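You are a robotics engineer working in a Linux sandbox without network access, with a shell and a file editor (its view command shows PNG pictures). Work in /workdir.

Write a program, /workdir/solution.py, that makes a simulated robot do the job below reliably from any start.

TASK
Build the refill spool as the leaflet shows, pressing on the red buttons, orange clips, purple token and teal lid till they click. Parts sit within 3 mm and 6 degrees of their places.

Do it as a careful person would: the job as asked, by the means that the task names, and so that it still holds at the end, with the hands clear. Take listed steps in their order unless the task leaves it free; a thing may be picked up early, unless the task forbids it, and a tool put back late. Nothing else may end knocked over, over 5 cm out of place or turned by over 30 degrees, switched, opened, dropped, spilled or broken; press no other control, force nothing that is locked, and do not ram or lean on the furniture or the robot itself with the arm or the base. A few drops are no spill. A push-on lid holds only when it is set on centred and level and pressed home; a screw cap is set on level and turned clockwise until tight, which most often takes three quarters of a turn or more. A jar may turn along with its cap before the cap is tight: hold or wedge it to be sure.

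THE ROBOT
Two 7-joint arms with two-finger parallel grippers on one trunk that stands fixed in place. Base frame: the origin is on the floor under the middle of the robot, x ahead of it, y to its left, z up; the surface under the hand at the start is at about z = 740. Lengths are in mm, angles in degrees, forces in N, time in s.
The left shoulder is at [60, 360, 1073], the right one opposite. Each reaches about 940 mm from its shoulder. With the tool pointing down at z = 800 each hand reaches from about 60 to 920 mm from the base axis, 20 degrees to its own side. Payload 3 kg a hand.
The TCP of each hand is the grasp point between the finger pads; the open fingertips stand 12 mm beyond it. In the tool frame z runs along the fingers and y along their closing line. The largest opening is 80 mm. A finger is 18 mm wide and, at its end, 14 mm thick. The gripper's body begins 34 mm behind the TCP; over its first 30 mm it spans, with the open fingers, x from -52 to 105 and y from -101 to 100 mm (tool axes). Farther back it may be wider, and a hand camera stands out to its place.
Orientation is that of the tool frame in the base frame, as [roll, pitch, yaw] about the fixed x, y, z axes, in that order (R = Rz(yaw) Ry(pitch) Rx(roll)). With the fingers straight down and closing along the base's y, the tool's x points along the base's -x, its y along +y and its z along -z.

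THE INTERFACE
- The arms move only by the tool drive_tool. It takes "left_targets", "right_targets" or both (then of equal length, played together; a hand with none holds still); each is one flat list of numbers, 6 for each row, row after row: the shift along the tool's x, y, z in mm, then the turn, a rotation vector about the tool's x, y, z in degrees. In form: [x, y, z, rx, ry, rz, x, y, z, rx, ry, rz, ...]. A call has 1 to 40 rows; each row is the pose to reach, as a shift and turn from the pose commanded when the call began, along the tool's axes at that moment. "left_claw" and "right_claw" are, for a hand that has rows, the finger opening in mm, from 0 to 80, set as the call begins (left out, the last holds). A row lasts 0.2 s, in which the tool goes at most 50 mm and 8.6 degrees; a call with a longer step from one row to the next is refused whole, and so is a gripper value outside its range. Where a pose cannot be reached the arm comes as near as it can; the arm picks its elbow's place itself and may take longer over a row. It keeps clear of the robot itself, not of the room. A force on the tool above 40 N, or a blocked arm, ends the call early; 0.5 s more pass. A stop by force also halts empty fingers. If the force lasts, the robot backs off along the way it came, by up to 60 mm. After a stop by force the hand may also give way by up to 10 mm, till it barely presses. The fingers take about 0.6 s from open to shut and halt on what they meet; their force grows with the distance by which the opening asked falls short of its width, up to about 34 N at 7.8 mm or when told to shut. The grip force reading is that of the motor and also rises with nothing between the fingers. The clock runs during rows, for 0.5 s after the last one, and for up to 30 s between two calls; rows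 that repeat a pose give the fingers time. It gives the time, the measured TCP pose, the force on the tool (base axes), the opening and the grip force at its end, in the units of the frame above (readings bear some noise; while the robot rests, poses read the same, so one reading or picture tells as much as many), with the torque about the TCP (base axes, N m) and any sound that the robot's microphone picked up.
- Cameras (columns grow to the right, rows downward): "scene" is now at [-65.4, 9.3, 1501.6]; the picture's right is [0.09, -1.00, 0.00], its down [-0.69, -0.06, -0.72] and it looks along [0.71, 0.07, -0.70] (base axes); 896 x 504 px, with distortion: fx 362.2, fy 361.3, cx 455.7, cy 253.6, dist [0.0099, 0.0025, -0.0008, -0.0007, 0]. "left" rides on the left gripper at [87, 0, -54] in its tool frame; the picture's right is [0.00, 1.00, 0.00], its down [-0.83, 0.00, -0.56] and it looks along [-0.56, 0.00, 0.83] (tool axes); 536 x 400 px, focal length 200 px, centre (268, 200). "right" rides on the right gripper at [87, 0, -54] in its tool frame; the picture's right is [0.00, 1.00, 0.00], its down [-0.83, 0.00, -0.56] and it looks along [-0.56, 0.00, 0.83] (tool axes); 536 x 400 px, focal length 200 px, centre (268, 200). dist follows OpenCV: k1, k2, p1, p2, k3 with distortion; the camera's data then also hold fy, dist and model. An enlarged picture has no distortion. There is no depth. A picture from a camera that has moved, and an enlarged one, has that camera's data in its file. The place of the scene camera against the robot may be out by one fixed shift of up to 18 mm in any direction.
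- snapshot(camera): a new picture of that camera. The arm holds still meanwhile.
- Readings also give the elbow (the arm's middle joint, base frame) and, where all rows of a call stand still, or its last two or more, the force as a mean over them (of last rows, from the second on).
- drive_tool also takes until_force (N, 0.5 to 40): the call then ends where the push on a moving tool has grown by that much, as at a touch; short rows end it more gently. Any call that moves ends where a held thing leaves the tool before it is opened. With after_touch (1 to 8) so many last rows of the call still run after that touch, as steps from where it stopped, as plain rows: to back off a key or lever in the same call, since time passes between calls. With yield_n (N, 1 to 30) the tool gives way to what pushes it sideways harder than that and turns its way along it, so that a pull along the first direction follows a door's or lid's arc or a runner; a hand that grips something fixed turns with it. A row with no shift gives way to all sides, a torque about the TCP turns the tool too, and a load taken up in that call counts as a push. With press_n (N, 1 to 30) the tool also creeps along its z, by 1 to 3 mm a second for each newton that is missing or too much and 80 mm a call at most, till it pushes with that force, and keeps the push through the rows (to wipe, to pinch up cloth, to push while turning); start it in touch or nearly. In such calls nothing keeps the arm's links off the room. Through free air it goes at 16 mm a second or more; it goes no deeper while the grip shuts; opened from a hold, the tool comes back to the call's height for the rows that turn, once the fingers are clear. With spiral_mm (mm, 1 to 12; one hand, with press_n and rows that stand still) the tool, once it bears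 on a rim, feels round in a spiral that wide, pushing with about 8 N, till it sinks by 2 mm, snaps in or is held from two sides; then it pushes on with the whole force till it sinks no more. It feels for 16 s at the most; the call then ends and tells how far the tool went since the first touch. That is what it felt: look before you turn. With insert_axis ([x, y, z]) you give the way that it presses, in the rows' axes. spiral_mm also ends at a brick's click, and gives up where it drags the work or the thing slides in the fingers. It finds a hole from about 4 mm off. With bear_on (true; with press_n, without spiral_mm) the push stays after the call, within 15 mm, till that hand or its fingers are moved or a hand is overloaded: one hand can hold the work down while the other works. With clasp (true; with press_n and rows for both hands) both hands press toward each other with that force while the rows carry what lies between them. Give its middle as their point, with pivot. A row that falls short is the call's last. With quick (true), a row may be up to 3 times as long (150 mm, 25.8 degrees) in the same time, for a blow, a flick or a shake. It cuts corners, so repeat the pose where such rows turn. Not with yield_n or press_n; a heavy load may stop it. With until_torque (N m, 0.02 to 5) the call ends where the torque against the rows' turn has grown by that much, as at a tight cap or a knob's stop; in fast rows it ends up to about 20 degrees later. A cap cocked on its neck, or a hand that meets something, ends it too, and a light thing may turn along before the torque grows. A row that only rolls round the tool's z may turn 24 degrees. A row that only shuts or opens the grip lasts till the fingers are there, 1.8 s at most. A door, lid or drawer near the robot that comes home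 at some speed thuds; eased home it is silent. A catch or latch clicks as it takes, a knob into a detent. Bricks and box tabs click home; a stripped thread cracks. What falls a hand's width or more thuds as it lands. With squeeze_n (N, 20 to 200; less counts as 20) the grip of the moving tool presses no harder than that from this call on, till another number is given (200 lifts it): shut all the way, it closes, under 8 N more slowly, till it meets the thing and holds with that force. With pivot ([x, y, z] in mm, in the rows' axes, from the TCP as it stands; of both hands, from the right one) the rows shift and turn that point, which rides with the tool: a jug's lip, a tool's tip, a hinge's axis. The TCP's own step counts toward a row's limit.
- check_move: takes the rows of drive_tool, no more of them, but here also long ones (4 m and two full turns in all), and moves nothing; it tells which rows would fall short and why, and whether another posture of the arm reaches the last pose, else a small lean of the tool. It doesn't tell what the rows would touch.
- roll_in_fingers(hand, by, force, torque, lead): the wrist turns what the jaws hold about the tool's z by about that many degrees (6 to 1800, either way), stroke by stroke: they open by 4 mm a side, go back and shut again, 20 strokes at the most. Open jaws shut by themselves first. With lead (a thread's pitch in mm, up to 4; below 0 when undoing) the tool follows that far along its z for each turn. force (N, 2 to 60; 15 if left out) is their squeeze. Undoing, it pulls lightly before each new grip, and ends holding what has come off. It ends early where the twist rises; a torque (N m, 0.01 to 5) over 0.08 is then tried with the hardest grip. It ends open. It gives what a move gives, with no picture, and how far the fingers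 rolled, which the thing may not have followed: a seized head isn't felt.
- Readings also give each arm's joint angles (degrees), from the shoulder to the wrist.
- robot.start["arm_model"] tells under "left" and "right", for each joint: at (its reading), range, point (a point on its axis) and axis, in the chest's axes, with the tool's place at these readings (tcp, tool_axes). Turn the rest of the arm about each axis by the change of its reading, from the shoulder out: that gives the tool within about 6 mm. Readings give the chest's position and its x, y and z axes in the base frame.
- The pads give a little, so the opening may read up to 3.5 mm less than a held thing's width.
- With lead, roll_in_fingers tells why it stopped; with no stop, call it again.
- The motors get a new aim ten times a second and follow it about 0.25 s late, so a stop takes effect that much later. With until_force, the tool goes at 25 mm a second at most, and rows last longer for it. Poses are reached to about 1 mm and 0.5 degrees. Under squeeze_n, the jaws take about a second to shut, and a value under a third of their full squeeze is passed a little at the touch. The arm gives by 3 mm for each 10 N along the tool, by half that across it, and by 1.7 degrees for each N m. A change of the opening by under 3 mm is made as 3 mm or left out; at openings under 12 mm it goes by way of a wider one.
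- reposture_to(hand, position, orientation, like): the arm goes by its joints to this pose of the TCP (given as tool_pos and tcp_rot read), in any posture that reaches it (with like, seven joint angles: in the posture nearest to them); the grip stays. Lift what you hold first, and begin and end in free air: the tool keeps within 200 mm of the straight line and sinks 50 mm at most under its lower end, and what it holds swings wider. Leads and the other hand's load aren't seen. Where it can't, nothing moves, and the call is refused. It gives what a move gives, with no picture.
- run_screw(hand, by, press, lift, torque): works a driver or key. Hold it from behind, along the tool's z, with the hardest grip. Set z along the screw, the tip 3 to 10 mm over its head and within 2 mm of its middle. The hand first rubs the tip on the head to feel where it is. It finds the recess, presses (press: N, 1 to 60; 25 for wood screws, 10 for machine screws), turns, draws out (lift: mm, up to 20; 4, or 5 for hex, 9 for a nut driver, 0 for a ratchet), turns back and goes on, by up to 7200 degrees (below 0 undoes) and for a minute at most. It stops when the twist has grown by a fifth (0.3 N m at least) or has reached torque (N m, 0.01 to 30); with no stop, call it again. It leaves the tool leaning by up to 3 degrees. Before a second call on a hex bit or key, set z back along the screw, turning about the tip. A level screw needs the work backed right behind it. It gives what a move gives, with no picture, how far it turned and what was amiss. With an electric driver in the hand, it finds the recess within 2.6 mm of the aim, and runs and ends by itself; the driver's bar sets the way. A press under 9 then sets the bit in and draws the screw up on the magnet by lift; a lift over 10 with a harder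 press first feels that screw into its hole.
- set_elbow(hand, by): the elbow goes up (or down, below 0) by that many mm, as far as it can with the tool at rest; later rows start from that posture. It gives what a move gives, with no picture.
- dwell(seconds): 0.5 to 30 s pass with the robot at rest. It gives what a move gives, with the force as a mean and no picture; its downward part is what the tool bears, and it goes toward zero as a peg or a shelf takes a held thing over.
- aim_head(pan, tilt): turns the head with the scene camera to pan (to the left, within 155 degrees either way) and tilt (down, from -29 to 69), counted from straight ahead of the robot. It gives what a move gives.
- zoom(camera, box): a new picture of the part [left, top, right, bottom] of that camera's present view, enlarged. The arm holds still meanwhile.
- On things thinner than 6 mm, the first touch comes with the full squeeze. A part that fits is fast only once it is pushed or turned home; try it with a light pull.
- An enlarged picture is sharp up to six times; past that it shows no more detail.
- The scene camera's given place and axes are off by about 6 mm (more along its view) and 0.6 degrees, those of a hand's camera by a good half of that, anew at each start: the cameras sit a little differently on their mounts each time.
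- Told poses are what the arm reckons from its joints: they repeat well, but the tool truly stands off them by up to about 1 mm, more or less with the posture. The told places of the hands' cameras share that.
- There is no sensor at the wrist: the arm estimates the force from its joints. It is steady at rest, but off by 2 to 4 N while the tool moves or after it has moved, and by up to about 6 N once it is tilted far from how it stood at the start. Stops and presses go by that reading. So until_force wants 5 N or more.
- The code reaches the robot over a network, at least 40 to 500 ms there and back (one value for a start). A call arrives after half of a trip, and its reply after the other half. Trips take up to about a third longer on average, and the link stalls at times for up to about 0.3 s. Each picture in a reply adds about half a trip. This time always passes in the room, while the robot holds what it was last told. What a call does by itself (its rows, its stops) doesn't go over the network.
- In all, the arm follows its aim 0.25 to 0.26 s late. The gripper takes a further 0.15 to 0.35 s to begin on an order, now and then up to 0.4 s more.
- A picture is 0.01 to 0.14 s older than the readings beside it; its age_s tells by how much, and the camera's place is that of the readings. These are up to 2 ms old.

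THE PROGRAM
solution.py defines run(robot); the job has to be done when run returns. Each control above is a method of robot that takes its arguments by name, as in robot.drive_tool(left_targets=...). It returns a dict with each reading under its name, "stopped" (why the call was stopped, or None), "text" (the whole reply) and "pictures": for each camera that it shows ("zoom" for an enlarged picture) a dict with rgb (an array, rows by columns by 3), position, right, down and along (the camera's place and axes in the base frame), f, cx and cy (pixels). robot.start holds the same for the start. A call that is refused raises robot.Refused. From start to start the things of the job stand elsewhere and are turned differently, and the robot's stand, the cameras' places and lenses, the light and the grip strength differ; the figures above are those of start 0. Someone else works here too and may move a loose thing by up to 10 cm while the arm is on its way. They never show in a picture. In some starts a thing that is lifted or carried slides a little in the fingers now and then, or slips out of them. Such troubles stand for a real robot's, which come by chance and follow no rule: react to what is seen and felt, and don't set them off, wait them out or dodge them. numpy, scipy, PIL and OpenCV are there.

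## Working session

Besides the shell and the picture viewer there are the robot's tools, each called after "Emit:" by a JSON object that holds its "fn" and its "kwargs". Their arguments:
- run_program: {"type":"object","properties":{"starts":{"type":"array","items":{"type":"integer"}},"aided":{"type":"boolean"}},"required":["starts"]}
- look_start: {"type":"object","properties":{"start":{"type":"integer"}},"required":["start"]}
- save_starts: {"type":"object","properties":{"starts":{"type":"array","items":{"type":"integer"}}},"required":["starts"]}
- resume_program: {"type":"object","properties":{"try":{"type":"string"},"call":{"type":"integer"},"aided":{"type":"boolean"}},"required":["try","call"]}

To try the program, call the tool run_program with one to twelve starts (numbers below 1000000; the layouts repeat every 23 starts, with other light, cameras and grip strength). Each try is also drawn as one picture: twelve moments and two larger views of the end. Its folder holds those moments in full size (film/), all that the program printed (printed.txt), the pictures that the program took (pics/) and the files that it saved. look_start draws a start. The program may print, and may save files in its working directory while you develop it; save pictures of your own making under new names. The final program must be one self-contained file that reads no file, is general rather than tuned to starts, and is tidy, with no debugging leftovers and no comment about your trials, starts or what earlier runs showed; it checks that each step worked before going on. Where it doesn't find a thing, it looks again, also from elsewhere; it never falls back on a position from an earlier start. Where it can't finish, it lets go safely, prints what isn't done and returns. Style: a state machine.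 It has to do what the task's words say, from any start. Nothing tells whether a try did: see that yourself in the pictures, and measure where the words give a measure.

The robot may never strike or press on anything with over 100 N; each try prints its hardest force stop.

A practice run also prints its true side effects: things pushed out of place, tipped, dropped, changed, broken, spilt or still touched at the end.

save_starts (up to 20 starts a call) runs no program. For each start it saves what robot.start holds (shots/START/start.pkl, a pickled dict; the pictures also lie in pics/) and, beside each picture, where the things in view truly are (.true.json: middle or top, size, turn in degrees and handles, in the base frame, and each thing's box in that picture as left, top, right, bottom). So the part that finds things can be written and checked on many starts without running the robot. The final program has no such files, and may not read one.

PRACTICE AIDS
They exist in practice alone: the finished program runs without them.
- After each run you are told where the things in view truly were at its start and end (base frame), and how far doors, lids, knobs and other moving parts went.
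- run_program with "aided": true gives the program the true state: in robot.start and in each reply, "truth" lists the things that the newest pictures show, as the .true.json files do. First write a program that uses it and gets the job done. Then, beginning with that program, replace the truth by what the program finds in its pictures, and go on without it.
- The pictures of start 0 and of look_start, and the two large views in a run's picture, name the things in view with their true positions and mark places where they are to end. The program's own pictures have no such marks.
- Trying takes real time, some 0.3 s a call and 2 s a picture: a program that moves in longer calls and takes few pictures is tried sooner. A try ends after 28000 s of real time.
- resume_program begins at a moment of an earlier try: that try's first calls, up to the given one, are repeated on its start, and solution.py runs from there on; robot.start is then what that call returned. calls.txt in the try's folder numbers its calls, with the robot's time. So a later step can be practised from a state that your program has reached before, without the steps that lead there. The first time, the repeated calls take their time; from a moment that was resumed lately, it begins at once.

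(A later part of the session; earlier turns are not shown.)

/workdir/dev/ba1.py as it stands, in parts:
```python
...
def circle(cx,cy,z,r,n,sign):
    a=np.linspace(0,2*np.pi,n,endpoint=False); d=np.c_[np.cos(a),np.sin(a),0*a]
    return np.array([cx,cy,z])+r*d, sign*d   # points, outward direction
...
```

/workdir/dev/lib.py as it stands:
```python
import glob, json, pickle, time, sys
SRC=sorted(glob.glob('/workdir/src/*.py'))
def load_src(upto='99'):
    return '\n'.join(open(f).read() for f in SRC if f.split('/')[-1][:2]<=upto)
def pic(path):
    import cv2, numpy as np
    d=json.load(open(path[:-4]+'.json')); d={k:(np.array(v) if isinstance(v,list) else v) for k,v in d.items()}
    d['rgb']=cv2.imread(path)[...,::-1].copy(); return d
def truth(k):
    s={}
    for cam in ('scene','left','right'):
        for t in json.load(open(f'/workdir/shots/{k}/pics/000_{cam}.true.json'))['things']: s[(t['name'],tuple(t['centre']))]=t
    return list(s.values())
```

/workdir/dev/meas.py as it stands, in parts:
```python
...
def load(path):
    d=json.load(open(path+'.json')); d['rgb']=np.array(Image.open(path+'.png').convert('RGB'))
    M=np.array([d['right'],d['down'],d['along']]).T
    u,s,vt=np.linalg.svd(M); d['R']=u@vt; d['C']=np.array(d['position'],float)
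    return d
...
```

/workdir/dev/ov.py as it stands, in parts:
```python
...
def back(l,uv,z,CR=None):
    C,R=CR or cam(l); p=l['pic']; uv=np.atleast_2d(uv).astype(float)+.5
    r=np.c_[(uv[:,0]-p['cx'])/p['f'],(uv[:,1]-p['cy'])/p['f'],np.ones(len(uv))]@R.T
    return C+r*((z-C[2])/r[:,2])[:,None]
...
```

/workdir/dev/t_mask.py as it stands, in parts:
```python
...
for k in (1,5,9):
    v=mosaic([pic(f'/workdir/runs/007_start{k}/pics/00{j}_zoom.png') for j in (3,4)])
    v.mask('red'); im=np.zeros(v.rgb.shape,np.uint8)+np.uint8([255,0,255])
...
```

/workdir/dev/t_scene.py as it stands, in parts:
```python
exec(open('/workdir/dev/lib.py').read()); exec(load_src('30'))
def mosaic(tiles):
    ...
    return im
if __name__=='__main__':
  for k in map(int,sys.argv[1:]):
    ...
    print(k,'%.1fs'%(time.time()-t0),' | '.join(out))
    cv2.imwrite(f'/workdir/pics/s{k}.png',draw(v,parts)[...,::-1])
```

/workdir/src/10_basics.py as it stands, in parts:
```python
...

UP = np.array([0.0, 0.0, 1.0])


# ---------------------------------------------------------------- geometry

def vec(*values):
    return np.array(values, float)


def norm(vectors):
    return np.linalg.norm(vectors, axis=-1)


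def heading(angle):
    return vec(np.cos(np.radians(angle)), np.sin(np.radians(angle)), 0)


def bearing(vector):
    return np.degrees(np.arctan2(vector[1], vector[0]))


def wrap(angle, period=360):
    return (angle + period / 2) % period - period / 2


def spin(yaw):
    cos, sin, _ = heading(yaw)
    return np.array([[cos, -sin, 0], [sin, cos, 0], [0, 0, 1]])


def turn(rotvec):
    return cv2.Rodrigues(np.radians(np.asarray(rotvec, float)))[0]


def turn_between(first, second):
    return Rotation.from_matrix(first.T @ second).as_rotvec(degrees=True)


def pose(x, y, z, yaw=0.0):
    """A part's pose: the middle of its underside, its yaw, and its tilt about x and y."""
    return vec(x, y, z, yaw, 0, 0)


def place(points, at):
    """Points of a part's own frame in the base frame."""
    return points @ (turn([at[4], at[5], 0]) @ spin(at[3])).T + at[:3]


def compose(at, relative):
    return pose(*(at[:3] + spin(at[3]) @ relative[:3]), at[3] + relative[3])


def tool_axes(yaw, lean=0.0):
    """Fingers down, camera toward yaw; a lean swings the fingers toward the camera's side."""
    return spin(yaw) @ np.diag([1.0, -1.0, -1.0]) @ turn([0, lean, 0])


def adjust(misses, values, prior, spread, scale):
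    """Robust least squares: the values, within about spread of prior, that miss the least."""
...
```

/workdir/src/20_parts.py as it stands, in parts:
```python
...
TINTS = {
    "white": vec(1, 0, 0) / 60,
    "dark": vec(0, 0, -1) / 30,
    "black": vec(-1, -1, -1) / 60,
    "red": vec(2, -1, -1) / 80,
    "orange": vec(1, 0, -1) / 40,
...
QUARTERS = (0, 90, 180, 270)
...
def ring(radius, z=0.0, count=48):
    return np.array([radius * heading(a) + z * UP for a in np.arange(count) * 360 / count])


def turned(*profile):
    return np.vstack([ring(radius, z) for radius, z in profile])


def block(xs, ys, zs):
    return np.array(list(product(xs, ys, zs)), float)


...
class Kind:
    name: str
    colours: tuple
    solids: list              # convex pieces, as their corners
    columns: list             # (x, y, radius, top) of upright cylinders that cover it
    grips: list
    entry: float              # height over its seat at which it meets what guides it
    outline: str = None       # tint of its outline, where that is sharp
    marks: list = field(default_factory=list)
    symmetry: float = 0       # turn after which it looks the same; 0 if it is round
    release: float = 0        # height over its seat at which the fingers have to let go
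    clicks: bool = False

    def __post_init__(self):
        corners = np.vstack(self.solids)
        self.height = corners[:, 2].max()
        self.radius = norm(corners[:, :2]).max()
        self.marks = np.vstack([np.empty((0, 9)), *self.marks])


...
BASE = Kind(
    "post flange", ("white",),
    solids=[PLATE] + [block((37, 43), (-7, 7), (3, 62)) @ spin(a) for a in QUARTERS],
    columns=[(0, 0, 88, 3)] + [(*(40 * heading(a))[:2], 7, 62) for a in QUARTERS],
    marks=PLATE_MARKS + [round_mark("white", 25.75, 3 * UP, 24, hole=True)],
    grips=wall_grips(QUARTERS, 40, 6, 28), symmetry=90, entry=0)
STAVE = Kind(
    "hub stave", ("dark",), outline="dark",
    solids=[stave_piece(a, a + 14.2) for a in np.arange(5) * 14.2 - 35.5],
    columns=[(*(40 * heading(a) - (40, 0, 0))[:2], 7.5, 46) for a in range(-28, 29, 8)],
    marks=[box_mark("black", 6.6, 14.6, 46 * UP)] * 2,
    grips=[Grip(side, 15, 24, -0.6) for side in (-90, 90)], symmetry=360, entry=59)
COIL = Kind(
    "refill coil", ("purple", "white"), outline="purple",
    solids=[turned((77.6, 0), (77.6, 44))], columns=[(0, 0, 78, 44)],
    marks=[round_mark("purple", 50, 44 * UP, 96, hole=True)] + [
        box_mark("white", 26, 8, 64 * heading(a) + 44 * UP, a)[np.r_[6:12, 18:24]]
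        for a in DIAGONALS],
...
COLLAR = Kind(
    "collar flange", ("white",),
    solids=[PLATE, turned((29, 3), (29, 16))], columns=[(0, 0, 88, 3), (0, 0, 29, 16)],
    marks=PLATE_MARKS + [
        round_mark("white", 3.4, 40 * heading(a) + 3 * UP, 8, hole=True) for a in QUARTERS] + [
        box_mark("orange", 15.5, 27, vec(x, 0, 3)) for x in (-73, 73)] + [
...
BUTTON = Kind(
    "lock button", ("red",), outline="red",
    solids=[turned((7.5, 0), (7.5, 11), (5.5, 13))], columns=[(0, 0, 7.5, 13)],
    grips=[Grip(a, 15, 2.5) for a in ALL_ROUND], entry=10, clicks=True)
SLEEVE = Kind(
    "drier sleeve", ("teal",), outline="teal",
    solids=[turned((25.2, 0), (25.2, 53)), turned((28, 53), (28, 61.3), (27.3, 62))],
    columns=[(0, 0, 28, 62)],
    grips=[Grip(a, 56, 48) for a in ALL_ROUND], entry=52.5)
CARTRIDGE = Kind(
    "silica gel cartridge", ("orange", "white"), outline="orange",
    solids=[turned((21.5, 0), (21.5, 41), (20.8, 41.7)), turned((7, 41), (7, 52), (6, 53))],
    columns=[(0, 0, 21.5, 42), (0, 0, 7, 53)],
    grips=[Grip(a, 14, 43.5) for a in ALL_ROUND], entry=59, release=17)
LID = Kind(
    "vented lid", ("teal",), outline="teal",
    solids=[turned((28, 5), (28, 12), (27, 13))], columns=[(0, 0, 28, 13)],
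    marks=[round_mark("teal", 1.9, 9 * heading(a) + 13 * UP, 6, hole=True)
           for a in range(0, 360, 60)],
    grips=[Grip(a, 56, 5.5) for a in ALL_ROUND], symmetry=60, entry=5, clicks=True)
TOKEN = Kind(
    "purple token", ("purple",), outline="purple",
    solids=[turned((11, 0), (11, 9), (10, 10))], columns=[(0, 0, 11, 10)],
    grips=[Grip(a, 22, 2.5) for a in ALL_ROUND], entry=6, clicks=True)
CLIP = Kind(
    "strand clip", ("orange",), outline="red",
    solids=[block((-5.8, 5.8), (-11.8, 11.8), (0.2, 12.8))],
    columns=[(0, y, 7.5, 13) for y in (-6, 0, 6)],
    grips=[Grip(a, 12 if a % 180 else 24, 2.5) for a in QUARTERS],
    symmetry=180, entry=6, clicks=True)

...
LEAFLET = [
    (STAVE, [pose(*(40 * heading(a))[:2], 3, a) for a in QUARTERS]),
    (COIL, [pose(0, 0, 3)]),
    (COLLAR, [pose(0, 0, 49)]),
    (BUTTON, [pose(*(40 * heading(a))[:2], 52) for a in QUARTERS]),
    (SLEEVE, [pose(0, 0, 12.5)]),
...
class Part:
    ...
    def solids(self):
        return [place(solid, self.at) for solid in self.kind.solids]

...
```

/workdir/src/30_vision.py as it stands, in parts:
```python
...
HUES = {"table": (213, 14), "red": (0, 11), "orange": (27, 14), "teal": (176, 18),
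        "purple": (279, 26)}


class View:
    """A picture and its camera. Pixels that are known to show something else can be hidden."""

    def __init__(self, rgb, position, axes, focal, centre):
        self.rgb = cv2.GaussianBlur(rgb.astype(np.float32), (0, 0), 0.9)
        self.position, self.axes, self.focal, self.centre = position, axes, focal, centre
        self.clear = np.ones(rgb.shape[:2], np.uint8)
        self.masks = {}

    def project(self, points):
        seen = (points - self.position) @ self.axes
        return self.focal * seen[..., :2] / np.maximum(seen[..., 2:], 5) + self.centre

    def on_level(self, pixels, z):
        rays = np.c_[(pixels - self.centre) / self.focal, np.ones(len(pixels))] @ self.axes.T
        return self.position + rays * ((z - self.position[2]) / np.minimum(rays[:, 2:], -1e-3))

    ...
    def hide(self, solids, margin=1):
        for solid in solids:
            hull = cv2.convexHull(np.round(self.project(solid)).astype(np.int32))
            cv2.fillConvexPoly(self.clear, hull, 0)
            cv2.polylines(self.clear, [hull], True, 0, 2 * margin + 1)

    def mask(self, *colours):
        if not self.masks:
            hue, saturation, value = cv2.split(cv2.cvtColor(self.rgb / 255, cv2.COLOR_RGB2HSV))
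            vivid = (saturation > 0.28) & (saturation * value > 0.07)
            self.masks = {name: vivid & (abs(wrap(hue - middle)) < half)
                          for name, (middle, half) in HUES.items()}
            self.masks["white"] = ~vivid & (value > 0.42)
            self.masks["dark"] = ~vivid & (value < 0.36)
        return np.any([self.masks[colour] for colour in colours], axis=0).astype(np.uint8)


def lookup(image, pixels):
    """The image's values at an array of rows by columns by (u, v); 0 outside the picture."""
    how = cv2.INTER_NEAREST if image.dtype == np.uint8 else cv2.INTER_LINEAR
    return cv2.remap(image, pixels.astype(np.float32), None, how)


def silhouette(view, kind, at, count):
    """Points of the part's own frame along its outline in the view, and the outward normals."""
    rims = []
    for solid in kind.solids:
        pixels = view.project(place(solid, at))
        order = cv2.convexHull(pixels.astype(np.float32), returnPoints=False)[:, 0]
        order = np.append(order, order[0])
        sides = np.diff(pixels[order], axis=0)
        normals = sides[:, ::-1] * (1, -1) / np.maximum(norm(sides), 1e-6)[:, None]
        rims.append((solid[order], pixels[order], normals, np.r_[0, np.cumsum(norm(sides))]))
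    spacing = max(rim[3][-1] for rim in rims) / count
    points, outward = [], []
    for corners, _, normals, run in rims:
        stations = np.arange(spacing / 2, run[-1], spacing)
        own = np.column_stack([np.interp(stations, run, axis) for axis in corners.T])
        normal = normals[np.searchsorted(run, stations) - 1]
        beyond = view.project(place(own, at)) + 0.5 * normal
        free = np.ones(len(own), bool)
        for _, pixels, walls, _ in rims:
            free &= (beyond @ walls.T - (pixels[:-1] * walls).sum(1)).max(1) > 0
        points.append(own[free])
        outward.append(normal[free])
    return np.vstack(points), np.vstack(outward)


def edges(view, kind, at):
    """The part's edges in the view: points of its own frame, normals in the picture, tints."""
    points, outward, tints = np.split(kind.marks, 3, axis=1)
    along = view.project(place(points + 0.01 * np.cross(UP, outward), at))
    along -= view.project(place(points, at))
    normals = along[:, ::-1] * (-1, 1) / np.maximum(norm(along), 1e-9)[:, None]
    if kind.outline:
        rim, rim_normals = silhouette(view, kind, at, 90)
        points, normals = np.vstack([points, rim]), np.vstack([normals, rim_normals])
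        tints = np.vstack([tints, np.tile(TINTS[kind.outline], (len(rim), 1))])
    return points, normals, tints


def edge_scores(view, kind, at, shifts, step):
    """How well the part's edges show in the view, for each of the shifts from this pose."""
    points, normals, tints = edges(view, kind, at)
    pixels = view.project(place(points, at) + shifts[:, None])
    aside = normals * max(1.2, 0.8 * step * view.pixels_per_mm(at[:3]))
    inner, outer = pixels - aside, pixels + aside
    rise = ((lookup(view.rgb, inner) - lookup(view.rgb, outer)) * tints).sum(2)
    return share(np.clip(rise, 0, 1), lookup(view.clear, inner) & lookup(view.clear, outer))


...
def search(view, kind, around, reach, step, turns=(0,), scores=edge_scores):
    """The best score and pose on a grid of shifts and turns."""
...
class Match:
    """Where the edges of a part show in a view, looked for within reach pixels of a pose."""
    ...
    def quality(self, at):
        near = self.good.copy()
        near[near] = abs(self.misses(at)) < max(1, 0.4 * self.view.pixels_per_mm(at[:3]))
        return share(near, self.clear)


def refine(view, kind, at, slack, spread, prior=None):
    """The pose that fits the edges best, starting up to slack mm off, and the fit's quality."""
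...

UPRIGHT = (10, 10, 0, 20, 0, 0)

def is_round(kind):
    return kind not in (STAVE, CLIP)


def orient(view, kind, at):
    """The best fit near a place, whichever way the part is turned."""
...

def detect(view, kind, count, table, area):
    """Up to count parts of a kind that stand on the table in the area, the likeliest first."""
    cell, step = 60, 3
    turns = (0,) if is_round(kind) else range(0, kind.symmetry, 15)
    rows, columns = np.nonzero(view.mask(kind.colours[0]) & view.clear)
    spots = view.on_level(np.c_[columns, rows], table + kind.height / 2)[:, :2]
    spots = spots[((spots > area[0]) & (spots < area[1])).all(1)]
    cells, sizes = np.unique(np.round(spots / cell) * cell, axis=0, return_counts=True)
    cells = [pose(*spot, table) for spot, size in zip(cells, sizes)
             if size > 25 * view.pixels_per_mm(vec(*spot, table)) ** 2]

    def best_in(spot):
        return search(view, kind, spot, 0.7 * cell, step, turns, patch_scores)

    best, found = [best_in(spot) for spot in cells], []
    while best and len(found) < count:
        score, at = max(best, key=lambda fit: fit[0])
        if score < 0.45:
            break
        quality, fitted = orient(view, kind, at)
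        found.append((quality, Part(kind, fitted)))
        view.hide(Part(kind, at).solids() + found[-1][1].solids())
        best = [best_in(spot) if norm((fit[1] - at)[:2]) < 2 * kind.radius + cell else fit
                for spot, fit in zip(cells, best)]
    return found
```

View /workdir/pics/m1.png

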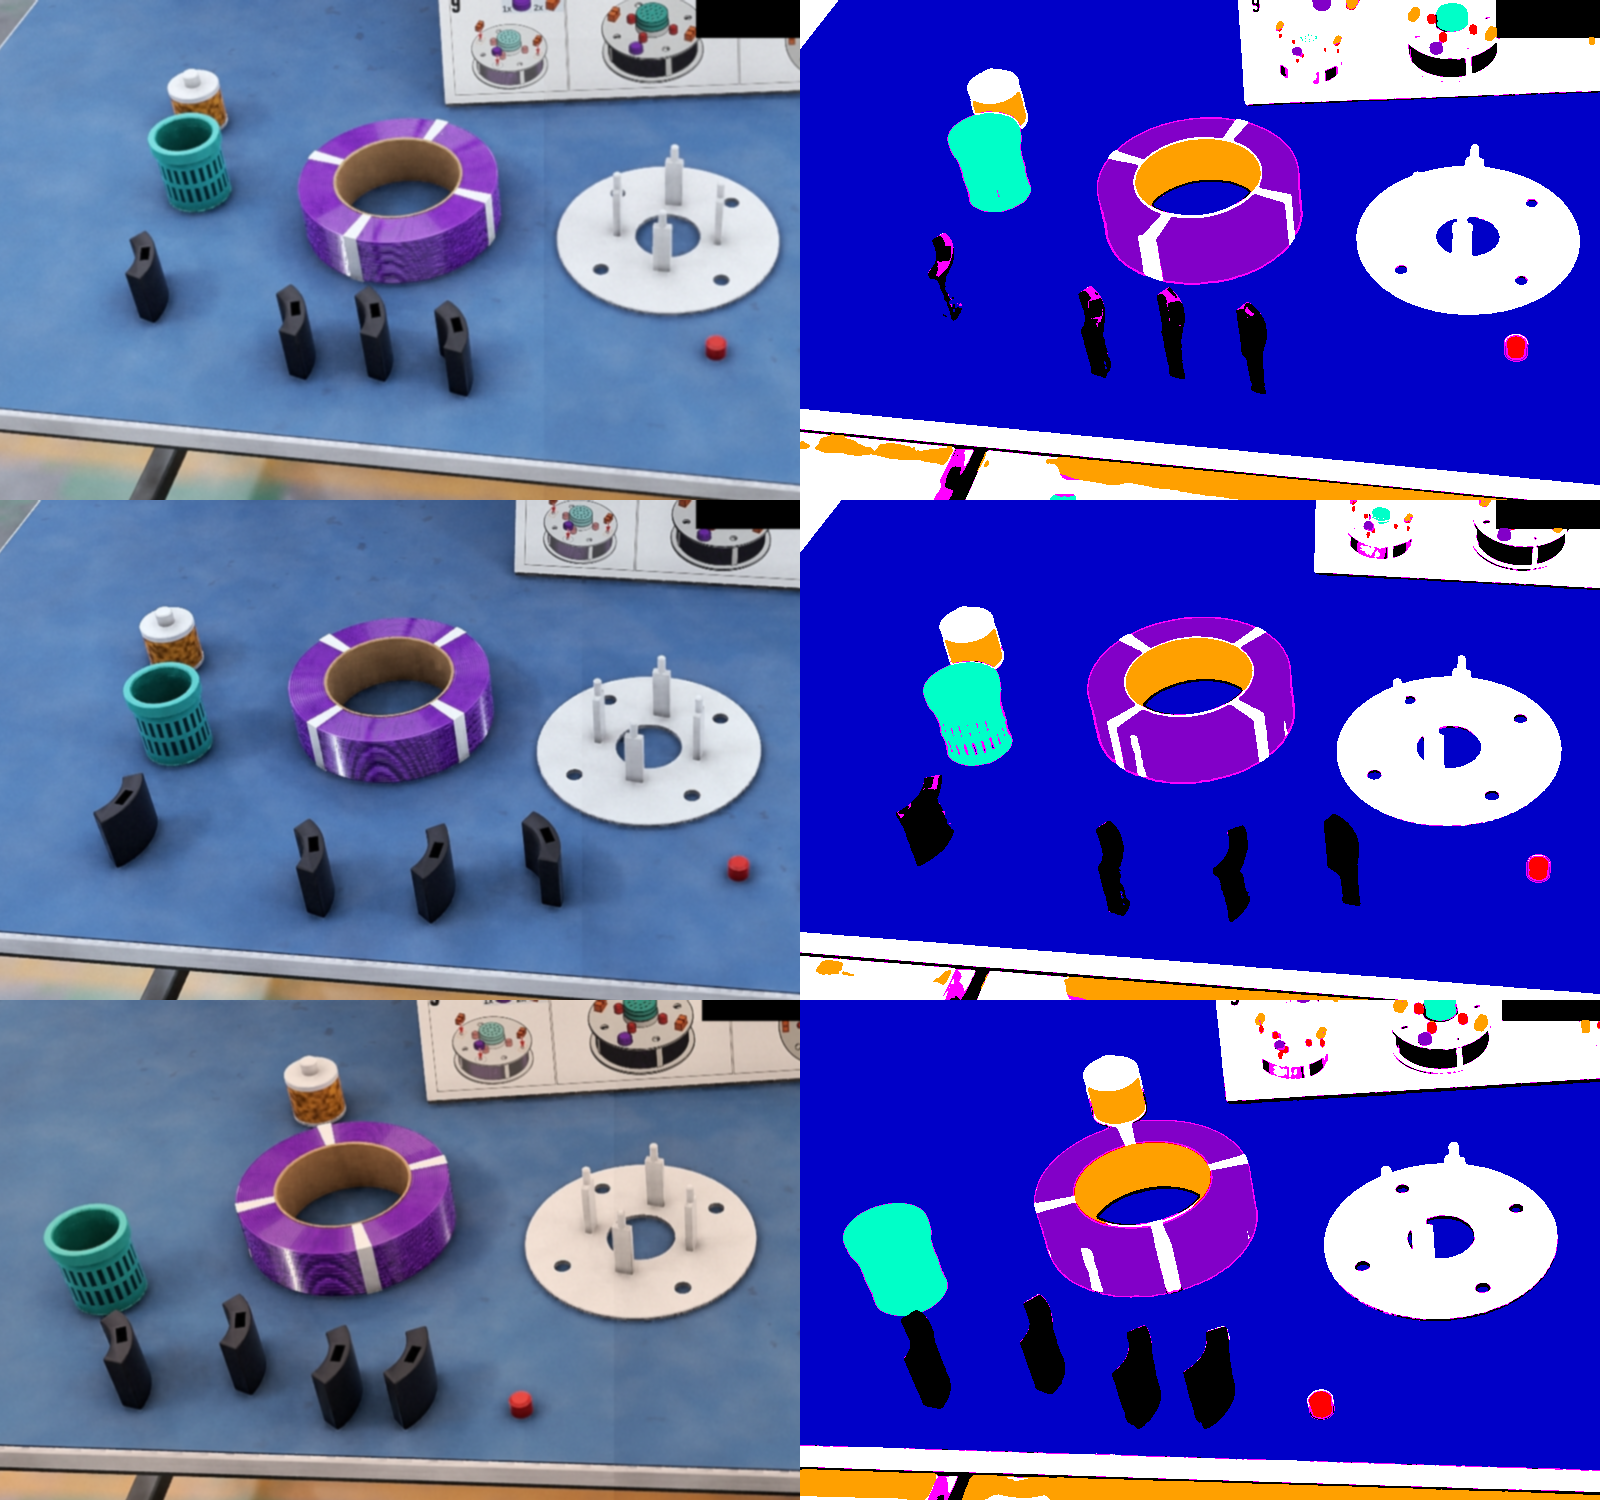

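```bash
cd /workdir && python3 - <<'EOF'
import re
s=open('src/30_vision.py').read()
old=s[s.index("    def mask(self, *colours):"):s.index("def lookup(")]
new='''    def mask(self, *colours):
        if not self.masks:
            hue, saturation, value = cv2.split(cv2.cvtColor(self.rgb / 255, cv2.COLOR_RGB2HSV))
            chroma = saturation * value
            vivid = (saturation > 0.28) & (chroma > 0.07)
            plain = {name: vivid & (abs(wrap(hue - middle)) < half)
                     for name, (middle, half) in HUES.items()}
            light = np.median(value[plain["table"]]) if plain["table"].any() else 0.5
            plain["dark"] = (value < 0.5 * light) & (chroma < 0.16 * light)
            plain["white"] = ~vivid & (value > 0.6 * light)
            plain["table"] &= ~plain["dark"]
            self.masks = {(name,): mask.astype(np.uint8) for name, mask in plain.items()}
        if colours not in self.masks:
            self.masks[colours] = np.max([self.masks[name,] for name in colours], axis=0)
        return self.masks[colours]


def mosaic(tiles, correction):
    """One view out of several enlarged pictures of the scene camera."""
    focal = max(tile["f"] for tile in tiles)
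    corners = np.array([(corner - vec(tile["cx"], tile["cy"])) * focal / tile["f"]
                        for tile in tiles for corner in ((0, 0), tile["rgb"].shape[1::-1])])
    centre = -corners.min(0) - 0.5
    size = tuple(int(side) for side in np.ptp(corners, axis=0))
    rgb = np.zeros((size[1], size[0], 3), np.uint8)
    for tile in tiles:
        scale = focal / tile["f"]
        shift = centre - scale * vec(tile["cx"] - 0.5, tile["cy"] - 0.5)
        cv2.warpAffine(np.ascontiguousarray(tile["rgb"]), np.c_[scale * np.eye(2), shift], size,
                       rgb, borderMode=cv2.BORDER_TRANSPARENT)
    view = View(rgb, tiles[0], np.array(tiles[0]["position"], float), np.eye(3), correction)
    view.focal, view.centre = focal, centre
    view.clear &= cv2.erode(rgb.any(2).astype(np.uint8), np.ones((5, 5))) | (rgb.max(2) < 0)
    return view


def zoom_box(picture, points):
    """The box of a camera's whole picture that holds these points, with the picture's shape."""
    seen = (points - picture["position"]) @ camera_axes(picture)
    pixels = picture["f"] * seen[:, :2] / np.maximum(seen[:, 2:], 5) + (picture["cx"], picture["cy"])
    size = vec(*picture["rgb"].shape[1::-1])
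    low, high = np.clip(pixels.min(0), 0, size), np.clip(pixels.max(0), 0, size)
    half = size / 2 * max(((high - low) / size).max(), 1 / 6)
    middle = np.clip((low + high) / 2, half, size - half)
    return [int(round(side)) for side in np.r_[middle - half, middle + half]]


'''
s=s.replace(old,new)
old=s[s.index("class View:"):s.index("    def project(self")]
new='''def camera_axes(picture):
    axes = np.column_stack([picture["right"], picture["down"], picture["along"]])
    return Rotation.from_matrix(axes).as_matrix()


class View:
    """A picture and its camera. Pixels that are known to show something else can be hidden."""

    def __init__(self, rgb, picture, origin, frame, mount):
        self.rgb = cv2.GaussianBlur(rgb.astype(np.float32), (0, 0), 0.9)
        self.focal, self.centre = picture["f"], vec(picture["cx"], picture["cy"]) - 0.5
        self.origin, self.frame, self.told_axes = origin, frame, camera_axes(picture)
        self.clear = np.ones(rgb.shape[:2], np.uint8)
        self.masks = {}
        self.remount(mount)

    def remount(self, mount):
        """Put the camera at a shift in the frame that carries it, and turn it off its told axes."""
        self.position = self.origin + self.frame @ mount[:3]
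        self.axes = self.told_axes @ turn(mount[3:6])

'''
s=s.replace(old,new)
s=s.replace('''    view.clear &= cv2.erode(rgb.any(2).astype(np.uint8), np.ones((5, 5))) | (rgb.max(2) < 0)
''','''    view.clear &= covered
''').replace('''    rgb = np.zeros((size[1], size[0], 3), np.uint8)
''','''    rgb = np.zeros((size[1], size[0], 3), np.uint8)
    covered = np.zeros(rgb.shape[:2], np.uint8)
''').replace('''        cv2.warpAffine(np.ascontiguousarray(tile["rgb"]), np.c_[scale * np.eye(2), shift], size,
                       rgb, borderMode=cv2.BORDER_TRANSPARENT)
''','''        warp = np.c_[scale * np.eye(2), shift]
        cv2.warpAffine(tile["rgb"], warp, size, rgb, borderMode=cv2.BORDER_TRANSPARENT)
        covered |= cv2.warpAffine(np.ones(tile["rgb"].shape[:2], np.uint8), warp, size)
''')
s+='''def calibrate(sightings, mount, spread, pose_spread):
    """The camera mount that explains sightings, each a view and a part, and the fit's quality.

    The parts' poses are adjusted too, within pose_spread.
    """
    parts = list(dict.fromkeys(part for _, part in sightings))
    prior = np.concatenate([mount] + [part.at for part in parts])
    spread = np.concatenate([spread] + [pose_spread] * len(parts))

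    def misses(values):
        for part, at in zip(parts, values[6:].reshape(-1, 6)):
            part.at = at
        for view, _ in sightings:
            view.remount(values)
        return np.concatenate([match.misses(part.at) for match, part in matches])

    matches = [(Match(view, part.kind, orient(view, part.kind, part.at, FLOATING, 45)[1], 2), part)
               for view, part in sightings]
    values = prior
    for scale in (50, 10, 2, 0.5, 0.5):
        values = adjust(misses, values, prior, spread, scale)
    misses(values)
    return values[:6], min(match.quality(part.at) for match, part in matches)


'''
open('src/30_vision.py','w').write(s)
EOF
cat > src/40_arm.py <<'EOF'
# ---------------------------------------------------------------- the arms

FINGER_TIP = 12.0        # how far the fingertips stand beyond the TCP
FULL_STRETCH = 708.0     # shoulder to wrist, a little short of a straight elbow
YAW_RANGE = 145.0        # either way from the middle of the last joint's range
HAND_CAMERA = {"position": vec(87, 0, -54), "right": (0, 1, 0), "down": (-0.83, 0, -0.56),
               "along": (-0.56, 0, 0.83), "f": 200, "cx": 268, "cy": 200,
               "rgb": np.empty((400, 536))}
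HAND_BODY = np.vstack([
    block(np.linspace(-20, 20, 6), np.linspace(-101, 101, 26), [-34]),
    block((-31, 31), np.linspace(-101, 101, 26), (-45, -65, -85, -105)),
    block((-55, -42), (-17, 0, 17), (-44, -64)),
    block(np.linspace(72, 107, 5), (-15, 0, 15), [-46]),
    ring(50, -120, 24), ring(50, -160, 24)])


class Setback(Exception):
    """Something did not go as planned; the job looks again and makes a new plan."""


def stance(point, yaw, lean=0.0):
    """A pose of the tool: the TCP, the way that its camera faces from there, and its lean."""
    return vec(*point, yaw, lean)


def raised(at, by):
    return at + by * np.eye(len(at))[2]


def finger_points(opening):
    near = opening / 2
    one = np.vstack([block((-9, 0, 9), near + vec(0, 7, 14), (FINGER_TIP, -5)),
                     block((-11, 0, 11), near + vec(20, 25), (-20, -30))])
    return one, one * (1, -1, 1)


def gaps(points, columns):
    """How far the points stay from upright cylinders, below 0 inside one."""
    aside = norm(points[:, None, :2] - columns[:, :2]) - columns[:, 2]
    return np.maximum(aside, points[:, None, 2] - columns[:, 3])


class Arm:
    def __init__(self, robot, side):
        self.robot, self.side = robot, side
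        sign = 1 if side == "left" else -1
        self.shoulder = vec(60, 360 * sign, 1073)
        self.middle_yaw = 180 - 45 * sign
        self.rest = stance((380, 550 * sign, 1000), 180)
        self.mount = vec(*HAND_CAMERA["position"], 0, 0, 0)
        self.clicks = 0
        self.read(robot.start)
        self.aim = self.point.copy(), self.axes
        self.goal = self.unwound(stance(self.point, self.yaw))

    def read(self, reply):
        self.point = np.array(reply[self.side + "_tool_pos"], float)
        self.axes = Rotation.from_euler("xyz", reply[self.side + "_tcp_rot"], degrees=True).as_matrix()
        self.yaw = bearing(self.axes[:, 1]) + 90
        self.width = reply[self.side + "_width"]
        self.force = np.array(reply[self.side + "_contact_force"], float)
        self.clicks += "click" in reply["text"].lower()

    def wrist(self, at):
        """The middle of the wrist at a stance."""
        along = tool_axes(*at[3:])[:, 2]
        flange = at[:3] - 207 * along
        outward = flange - self.shoulder
        outward -= along * (outward @ along)
        return flange - 88 * outward / norm(outward)

    def stretch(self, at):
        return norm(self.wrist(at) - self.shoulder)

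    def twist(self, at):
        return wrap(at[3] - self.middle_yaw - bearing(at[:3] - self.shoulder))

    def unwound(self, at):
        yaw = self.middle_yaw + bearing(at[:3] - self.shoulder) + self.twist(at)
        return stance(at[:3], yaw, at[4])

    def reaches(self, at):
        return self.stretch(at) <= FULL_STRETCH and abs(self.twist(at)) <= YAW_RANGE

    def drawn_in(self, at, stretch=FULL_STRETCH - 5):
        """The stance, moved level toward the shoulder as far as it takes to be within stretch."""
        at = at.copy()
        while self.stretch(at) > stretch:
            at[:3] -= 4 * heading(bearing(at[:3] - self.shoulder))
        return at

    def clearance(self, at, opening, columns):
        """The least gap between the hand, with its wrist, and the columns."""
        columns = columns[norm(columns[:, :2] - at[:2]) - columns[:, 2] < 150 + 4 * abs(at[4])]
        points = np.vstack([HAND_BODY, *finger_points(opening)]) @ tool_axes(*at[3:]).T + at[:3]
        return min(gaps(points, columns).min(initial=99),
                   gaps(self.wrist(at)[None], columns).min(initial=199) - 70)

    def drive(self, stances, opening=None, **options):
        """Run through the stances, one a row. Tells whether the call was stopped."""
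        point, axes = self.aim
        rows = [np.r_[(at[:3] - point) @ axes, turn_between(axes, tool_axes(*at[3:]))]
                for at in stances]
        options[self.side + "_targets"] = [float(value) for value in np.concatenate(rows)]
        if opening is not None:
            options[self.side + "_claw"] = float(np.clip(opening, 0, 80))
        reply = self.robot.drive_tool(**options)
        self.read(reply)
        self.goal = stances[-1].copy()
        if reply["stopped"]:
            self.goal[2] = self.point[2]
        self.aim = self.goal[:3].copy(), tool_axes(*self.goal[3:])
        return bool(reply["stopped"])

    def settle(self):
        """In free air the tool stands where it is aimed, bar the joints' friction."""
        point, axes = self.aim
        miss, twist = self.point - point, turn_between(axes, self.axes)
        self.aim = (point + miss * np.where(abs(miss) > 1.6, 1, 0.3),
                    axes @ turn(twist * np.where(abs(twist) > 1, 1, 0.1)))

    def go(self, at, opening=None, step=45):
        """Move straight through free air."""
        at = self.unwound(at)
        start = stance(self.aim[0], *self.goal[3:])
        count = int(np.ceil(max(norm((at - start)[:3]) / step, norm((at - start)[3:]) / 7.5)))
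        shares = np.r_[(np.arange(count) + 0.5) / max(count, 1), 1]
        for first in range(0, len(shares), 40):
            if self.drive([start + (at - start) * share for share in shares[first:first + 40]], opening):
                self.resume()
                raise Setback(f"the {self.side} hand was stopped on its way")
        self.settle()

    def resume(self):
        """Take up the measured pose after a move that ended somewhere else."""
        lean = np.degrees(np.arcsin(self.axes[:, 2] @ heading(self.yaw)))
        self.goal = self.unwound(stance(self.point, self.yaw, lean))
        self.aim = self.point.copy(), self.axes

    def travel(self, at, height, opening=None, step=45):
        """Go up to the height, across, and down; the hand turns well short of the table's back."""
        def lifted(low):
            return raised(low, max(0, height - low[2]))

        if self.goal[2] < height - 3:
            self.go(lifted(self.goal), step=step)
        if abs(self.unwound(at)[3] - self.goal[3]) + abs(at[4] - self.goal[4]) > 20:
            for end in (self.goal, lifted(at)):
                beyond = norm((end - stance(self.shoulder, 0))[:2]) - 790
                if beyond > 0:
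                    self.go(end - stance((beyond + 20) * heading(bearing(end[:3] - self.shoulder)), 0), step=step)
        self.go(lifted(at), opening, step)
        if at[2] < height:
            self.go(at, step=step)

    def set_fingers(self, opening):
        self.drive([stance(self.aim[0], *self.goal[3:])], opening)

    def lower(self, z, force=8, step=4):
        """Feel straight down to z. Tells whether the hand met something."""
        at = self.goal.copy()
        for _ in range(4):
            before = self.point[2]
            count = int(np.clip(np.ceil((self.aim[0][2] - z) / step), 1, 40))
            levels = np.linspace(self.aim[0][2], z, count + 1)[1:]
            if not self.drive([stance((*at[:2], level), *at[3:]) for level in levels], until_force=force):
                return False
            if before - self.point[2] < 1:
                break
        return True

    def picture(self, points):
        """An enlarged view of the points from the hand's camera, with the fingers hidden."""
        box = zoom_box(HAND_CAMERA | {"position": self.mount[:3]}, (points - self.point) @ self.axes)
        picture = self.robot.zoom(camera=self.side, box=box)["pictures"]["zoom"]
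        view = View(picture["rgb"], picture, self.point, self.axes, self.mount)
        view.hide([finger @ self.axes.T + self.point for finger in finger_points(self.width)], 4)
        return view


EOF
```

```text
(no output)
```

```bash
cd /workdir && python3 - <<'EOF'
s=open('src/30_vision.py').read()
old=s[s.index("def edges(view"):s.index("def edge_scores")]
new='''def screened(points, eye, columns):
    """Which of the points lie behind upright cylinders, seen from the eye."""
    ray = (eye - points)[:, None]
    toward = columns[:, :2] - points[:, None, :2]
    above = columns[:, 3] - points[:, 2:]
    nearest = (toward * ray[..., :2]).sum(2) / np.maximum(norm(ray[..., :2]) ** 2, 1e-6)
    nearest = np.clip(nearest, 0, above / ray[..., 2])
    return ((norm(toward - nearest[..., None] * ray[..., :2]) < columns[:, 2]) & (above > 1)).any(1)


def edges(view, kind, at):
    """The part's edges in the view: points of its own frame, normals in the picture, tints."""
    shown = ~screened(place(kind.marks[:, :3], at), view.position, Part(kind, at).columns())
    points, outward, tints = np.split(kind.marks[shown], 3, axis=1)
    along = view.project(place(points + 0.01 * np.cross(UP, outward), at))
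    along -= view.project(place(points, at))
    normals = along[:, ::-1] * (-1, 1) / np.maximum(norm(along), 1e-9)[:, None]
    if kind.outline:
        rim, rim_normals = silhouette(view, kind, at, 90)
        points, normals = np.vstack([points, rim]), np.vstack([normals, rim_normals])
        tints = np.vstack([tints, np.tile(TINTS[kind.outline], (len(rim), 1))])
    return points, normals, tints


'''
s=s.replace(old,new)
old=s[s.index("UPRIGHT = "):s.index("def detect(")]
new='''def orient(view, kind, at, spread):
    """The best fit close to a place, whichever way the part is turned."""
    if not kind.symmetry:
        starts = [at]
    elif kind.oblong:
        starts = [search(view, kind, at + pose(0, 0, 0, yaw), 8, 2, range(-18, 19, 6))[1]
                  for yaw in range(0, kind.symmetry, 180)]
    else:
        period = min(kind.symmetry, 90)
        at = refine(view, kind, at, 5, spread * (1, 1, 1, 0, 1, 1))[1]
        at = search(view, kind, at, 0, 1.5, np.arange(-period / 2, period / 2, 2))[1]
        starts = [at + pose(0, 0, 0, yaw) for yaw in range(0, kind.symmetry, period)]
    return max((refine(view, kind, start, 2.5, spread) for start in starts), key=lambda fit: fit[0])


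def locate(view, kind, around, reach, spread=UPRIGHT):
    """The quality and pose of the best fit within reach of a guess."""
    turns = (0, -12, 12) if kind.oblong else (0,)
    at = search(view, kind, around, reach, np.clip(reach / 10, 1.5, 4), turns)[1]
    return orient(view, kind, at, spread)


'''
s=s.replace(old,new)
s=s.replace('''        "purple": (279, 26)}
''','''        "purple": (279, 26)}
# How far a fit may take each number of a pose from its guess.
UPRIGHT = vec(10, 10, 0, 20, 0, 0)
FLOATING = vec(30, 30, 30, 20, 0, 0)
''')
s=s.replace("def detect(view, kind, count, table, area):","def detect(view, kind, count, table, spread=UPRIGHT):")
s=s.replace("turns = (0,) if is_round(kind) else range(0, kind.symmetry, 15)","turns = range(0, kind.symmetry, 15) if kind.oblong else (0,)")
s=s.replace("(spots > area[0]) & (spots < area[1])","(spots > WORK_AREA[0]) & (spots < WORK_AREA[1])")
s=s.replace("stand on the table in the area, the likeliest first","stand on the table, the likeliest first")
s=s.replace('''        quality, fitted = orient(view, kind, at)
        found.append((quality, Part(kind, fitted)))
        view.hide(Part(kind, at).solids() + found[-1][1].solids())
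''','''        found.append(Part(kind, orient(view, kind, at, spread)[1]))
        view.hide(Part(kind, at).solids() + found[-1].solids())
''')
old=s[s.index("def calibrate("):]
new='''def sighting(view, part, reach):
    """The part's edges in the view of a camera that is not calibrated yet, and its seeming pose."""
    quality, at = locate(view, part.kind, part.at, reach, FLOATING)
    if quality < 0.5:
        raise Setback(f"the {part.kind.name} is not where it was seen")
    return Match(view, part.kind, at, 2), at


def calibrate(sightings, mount, spread, pose_spread):
    """The camera's mount that best explains pairs of a match and its part, and how well it does.

    The parts' poses are adjusted along with it, within pose_spread.
    """
    parts = list(dict.fromkeys(part for _, part in sightings))
    prior = np.concatenate([mount] + [part.at for part in parts])
    spread = np.concatenate([spread] + [pose_spread] * len(parts))

    def misses(values):
        for part, at in zip(parts, values[6:].reshape(-1, 6)):
            part.at = at.copy()
        for match, _ in sightings:
            match.view.remount(values)
        return np.concatenate([match.misses(part.at) for match, part in sightings])

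    values = prior
    for scale in (30, 8, 2, 0.5):
        values = adjust(misses, values, prior, spread, scale)
    misses(values)
    return values[:6], min(match.quality(part.at) for match, part in sightings)


'''
s=s.replace(old,new)
open('src/30_vision.py','w').write(s)

s=open('src/20_parts.py').read()
s=s.replace('''    release: float = 0 ''','''    oblong: bool = False      # whether its outline shows how it is turned
    release: float = 0 ''')
s=s.replace("symmetry=360, entry=59)","symmetry=360, oblong=True, entry=59)").replace("symmetry=180, entry=6","symmetry=180, oblong=True, entry=6")
s+='''def assembly(fitted):
    """The post flange with the parts that are fitted to it, as one kind to look for."""
    parts = [Part(BASE, pose(0, 0, 0))] + fitted
    kinds = [part.kind for part in parts]
    marks = [np.c_[place(part.kind.marks[:, :3], part.at),
                   part.kind.marks[:, 3:6] @ spin(part.at[3]).T, part.kind.marks[:, 6:]]
             for part in parts if part.kind in (BASE, COLLAR)]
    pins = [turned((3, 49), (3, 60.7), (1.7, 62))[::3] + 40 * heading(a) for a in QUARTERS]
    pins_stand_out = COIL in kinds and COLLAR not in kinds
    return Kind("spool", ("white",), solids=pins, outline="white" if pins_stand_out else None,
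                columns=np.vstack([part.columns() for part in parts]), marks=marks,
                grips=[], entry=0, symmetry=360 if COLLAR in kinds else 90)


'''
open('src/20_parts.py','w').write(s)

s=open('src/40_arm.py').read()
blk=s[s.index("class Setback"):s.index("def stance(")]
s=s.replace(blk,'')
open('src/40_arm.py','w').write(s)
s=open('src/10_basics.py').read()
s=s.replace('''UP = np.array([0.0, 0.0, 1.0])

''','''UP = np.array([0.0, 0.0, 1.0])
WORK_AREA = np.array([[500, -480], [1050, 660]])    # corners of what the hands can get at


'''+blk.rstrip()+'\n\n')
open('src/10_basics.py','w').write(s)
EOF
cat > src/50_bench.py <<'EOF'
# ---------------------------------------------------------------- the bench and the plans

LARGEST_FIRST = (COLLAR, COIL, SLEEVE, LID, CARTRIDGE, BUTTON, TOKEN, CLIP, STAVE)
FIT_LEANS = (0, 6, -6)
MOVE_LEANS = (0, 10, 20, 30, 40)


@dataclass(eq=False)
class Move:
    """One part to take somewhere: to a seat on the spool, or else to a spot on the table."""
    part: Part
    arm: Arm
    grip: Grip
    lean: float
    goal: np.ndarray
    seat: Part = None
    cost: float = 0

    def opening(self, spare):
        return min(80, self.grip.width + spare)

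    def stance_at(self, at):
        """The tool's pose when it holds the part at a pose."""
        cos, sin, _ = heading(abs(self.lean))
        tips = place(vec(self.grip.x, self.grip.y, self.grip.tips), at)
        return stance(tips + (FINGER_TIP * cos + 9 * sin) * UP, at[3] + self.grip.yaw, self.lean)


class Bench:
    """What is known of the table and the things on it."""

    def __init__(self, arms):
        self.arms = arms
        self.table = 740.0
        self.border = None                  # the table top's outline
        self.others = np.empty((0, 4))      # columns of things that are no parts, like the leaflet
        self.base = None
        self.loose = []
        self.fitted = []                    # these two in the frame of the post flange
        self.seats = [Part(kind, seat) for kind, seats in LEAFLET for seat in seats]
        self.avoid = []                     # (arm, yaw) of grasps that came to nothing

    def spool(self, at=None, fitted=None):
        """The parts of the spool, in the base frame."""
        at = self.base.at if at is None else at
        return [Part(BASE, at)] + [Part(part.kind, compose(at, part.at))
                                   for part in (self.fitted if fitted is None else fitted)]

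    def wanted(self, kind):
        return sum(seat.kind is kind for seat in self.seats)

    def of_kind(self, kind):
        return [part for part in self.loose if part.kind is kind]

    def find_flanges(self, view):
        flanges = detect(view, BASE, 2, self.table, FLOATING)
        if len(flanges) < 2:
            raise Setback("the two flanges are not both in sight")
        view.clear[:] = 1
        fits = [orient(view, COLLAR, flange.at, FLOATING) for flange in flanges]
        collar = int(fits[1][0] > fits[0][0])
        flanges[collar] = Part(COLLAR, fits[collar][1])
        for flange in flanges:
            flange.at[:2] = view.on_level(view.project(flange.at[None, :3]), self.table)[0, :2]
            flange.at[2] = self.table
        self.base, self.loose = flanges[1 - collar], [flanges[collar]]
        self.base.at[3] = wrap(self.base.at[3] + 90, 90) - 90

    def take_stock(self, view):
        """Bring the loose parts up to date; one that is out of sight is taken to have stayed."""
        for part in self.spool():
            view.hide(part.solids(), 2)
        for kind in LARGEST_FIRST:
            count = self.wanted(kind)
            found = detect(view, kind, count, self.table) if count else []
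            unseen = [old for old in self.of_kind(kind)
                      if all(norm((old.at - new.at)[:2]) > 15 for new in found)]
            self.loose = [part for part in self.loose if part.kind is not kind]
            self.loose += (found + unseen)[:count]

    def map_table(self, view):
        """Find the table's outline, and whatever stands on it that take_stock did not explain."""
        _, labels, stats, _ = cv2.connectedComponentsWithStats(view.mask("table"))
        top = (labels == 1 + stats[1:, cv2.CC_STAT_AREA].argmax()).astype(np.uint8)
        outline = cv2.convexHull(cv2.findNonZero(top))
        self.border = view.on_level(outline[:, 0], self.table)[:, :2].astype(np.float32)
        rest = cv2.fillConvexPoly(np.zeros_like(top), outline, 1) & ~top & view.clear
        count, labels = cv2.connectedComponents(cv2.morphologyEx(rest, cv2.MORPH_OPEN, np.ones((9, 9))))
        self.others = np.empty((0, 4))
        for label in range(1, count):
            spots = view.on_level(np.argwhere(labels == label)[::7, ::-1], self.table)[:, :2]
            spots = np.unique(np.round(spots / 12) * 12, axis=0)
            top = self.table + min(np.ptp(spots, axis=0).max() + 12, 400)
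            spots = spots[spots[:, 0] < WORK_AREA[1, 0] + 50]
            self.others = np.vstack([self.others, np.c_[spots, np.tile((8, top), (len(spots), 1))]])

    def obstacles(self, without=None, spool=None):
        """Columns of everything on the table, with a margin on what is not known exactly."""
        spool = self.spool() if spool is None else spool
        return np.vstack([self.others]
                         + [part.columns() for part in spool if without is not self.base]
                         + [part.columns() + (0, 0, 4, 1) for part in self.loose if part is not without])

    def free_spots(self, radius, obstacles):
        """Places on the table with room of that radius around them."""
        spots = block(*(np.arange(low, high, 15) for low, high in WORK_AREA.T), [self.table])
        spots = spots[gaps(spots, obstacles).min(1) > radius]
        return spots[[cv2.pointPolygonTest(self.border, tuple(spot[:2]), True) > radius for spot in spots]]

    def effort(self, arm, at, opening, obstacles):
        """How awkward a stance is; infinite where the hand can't be."""
        if not arm.reaches(at):
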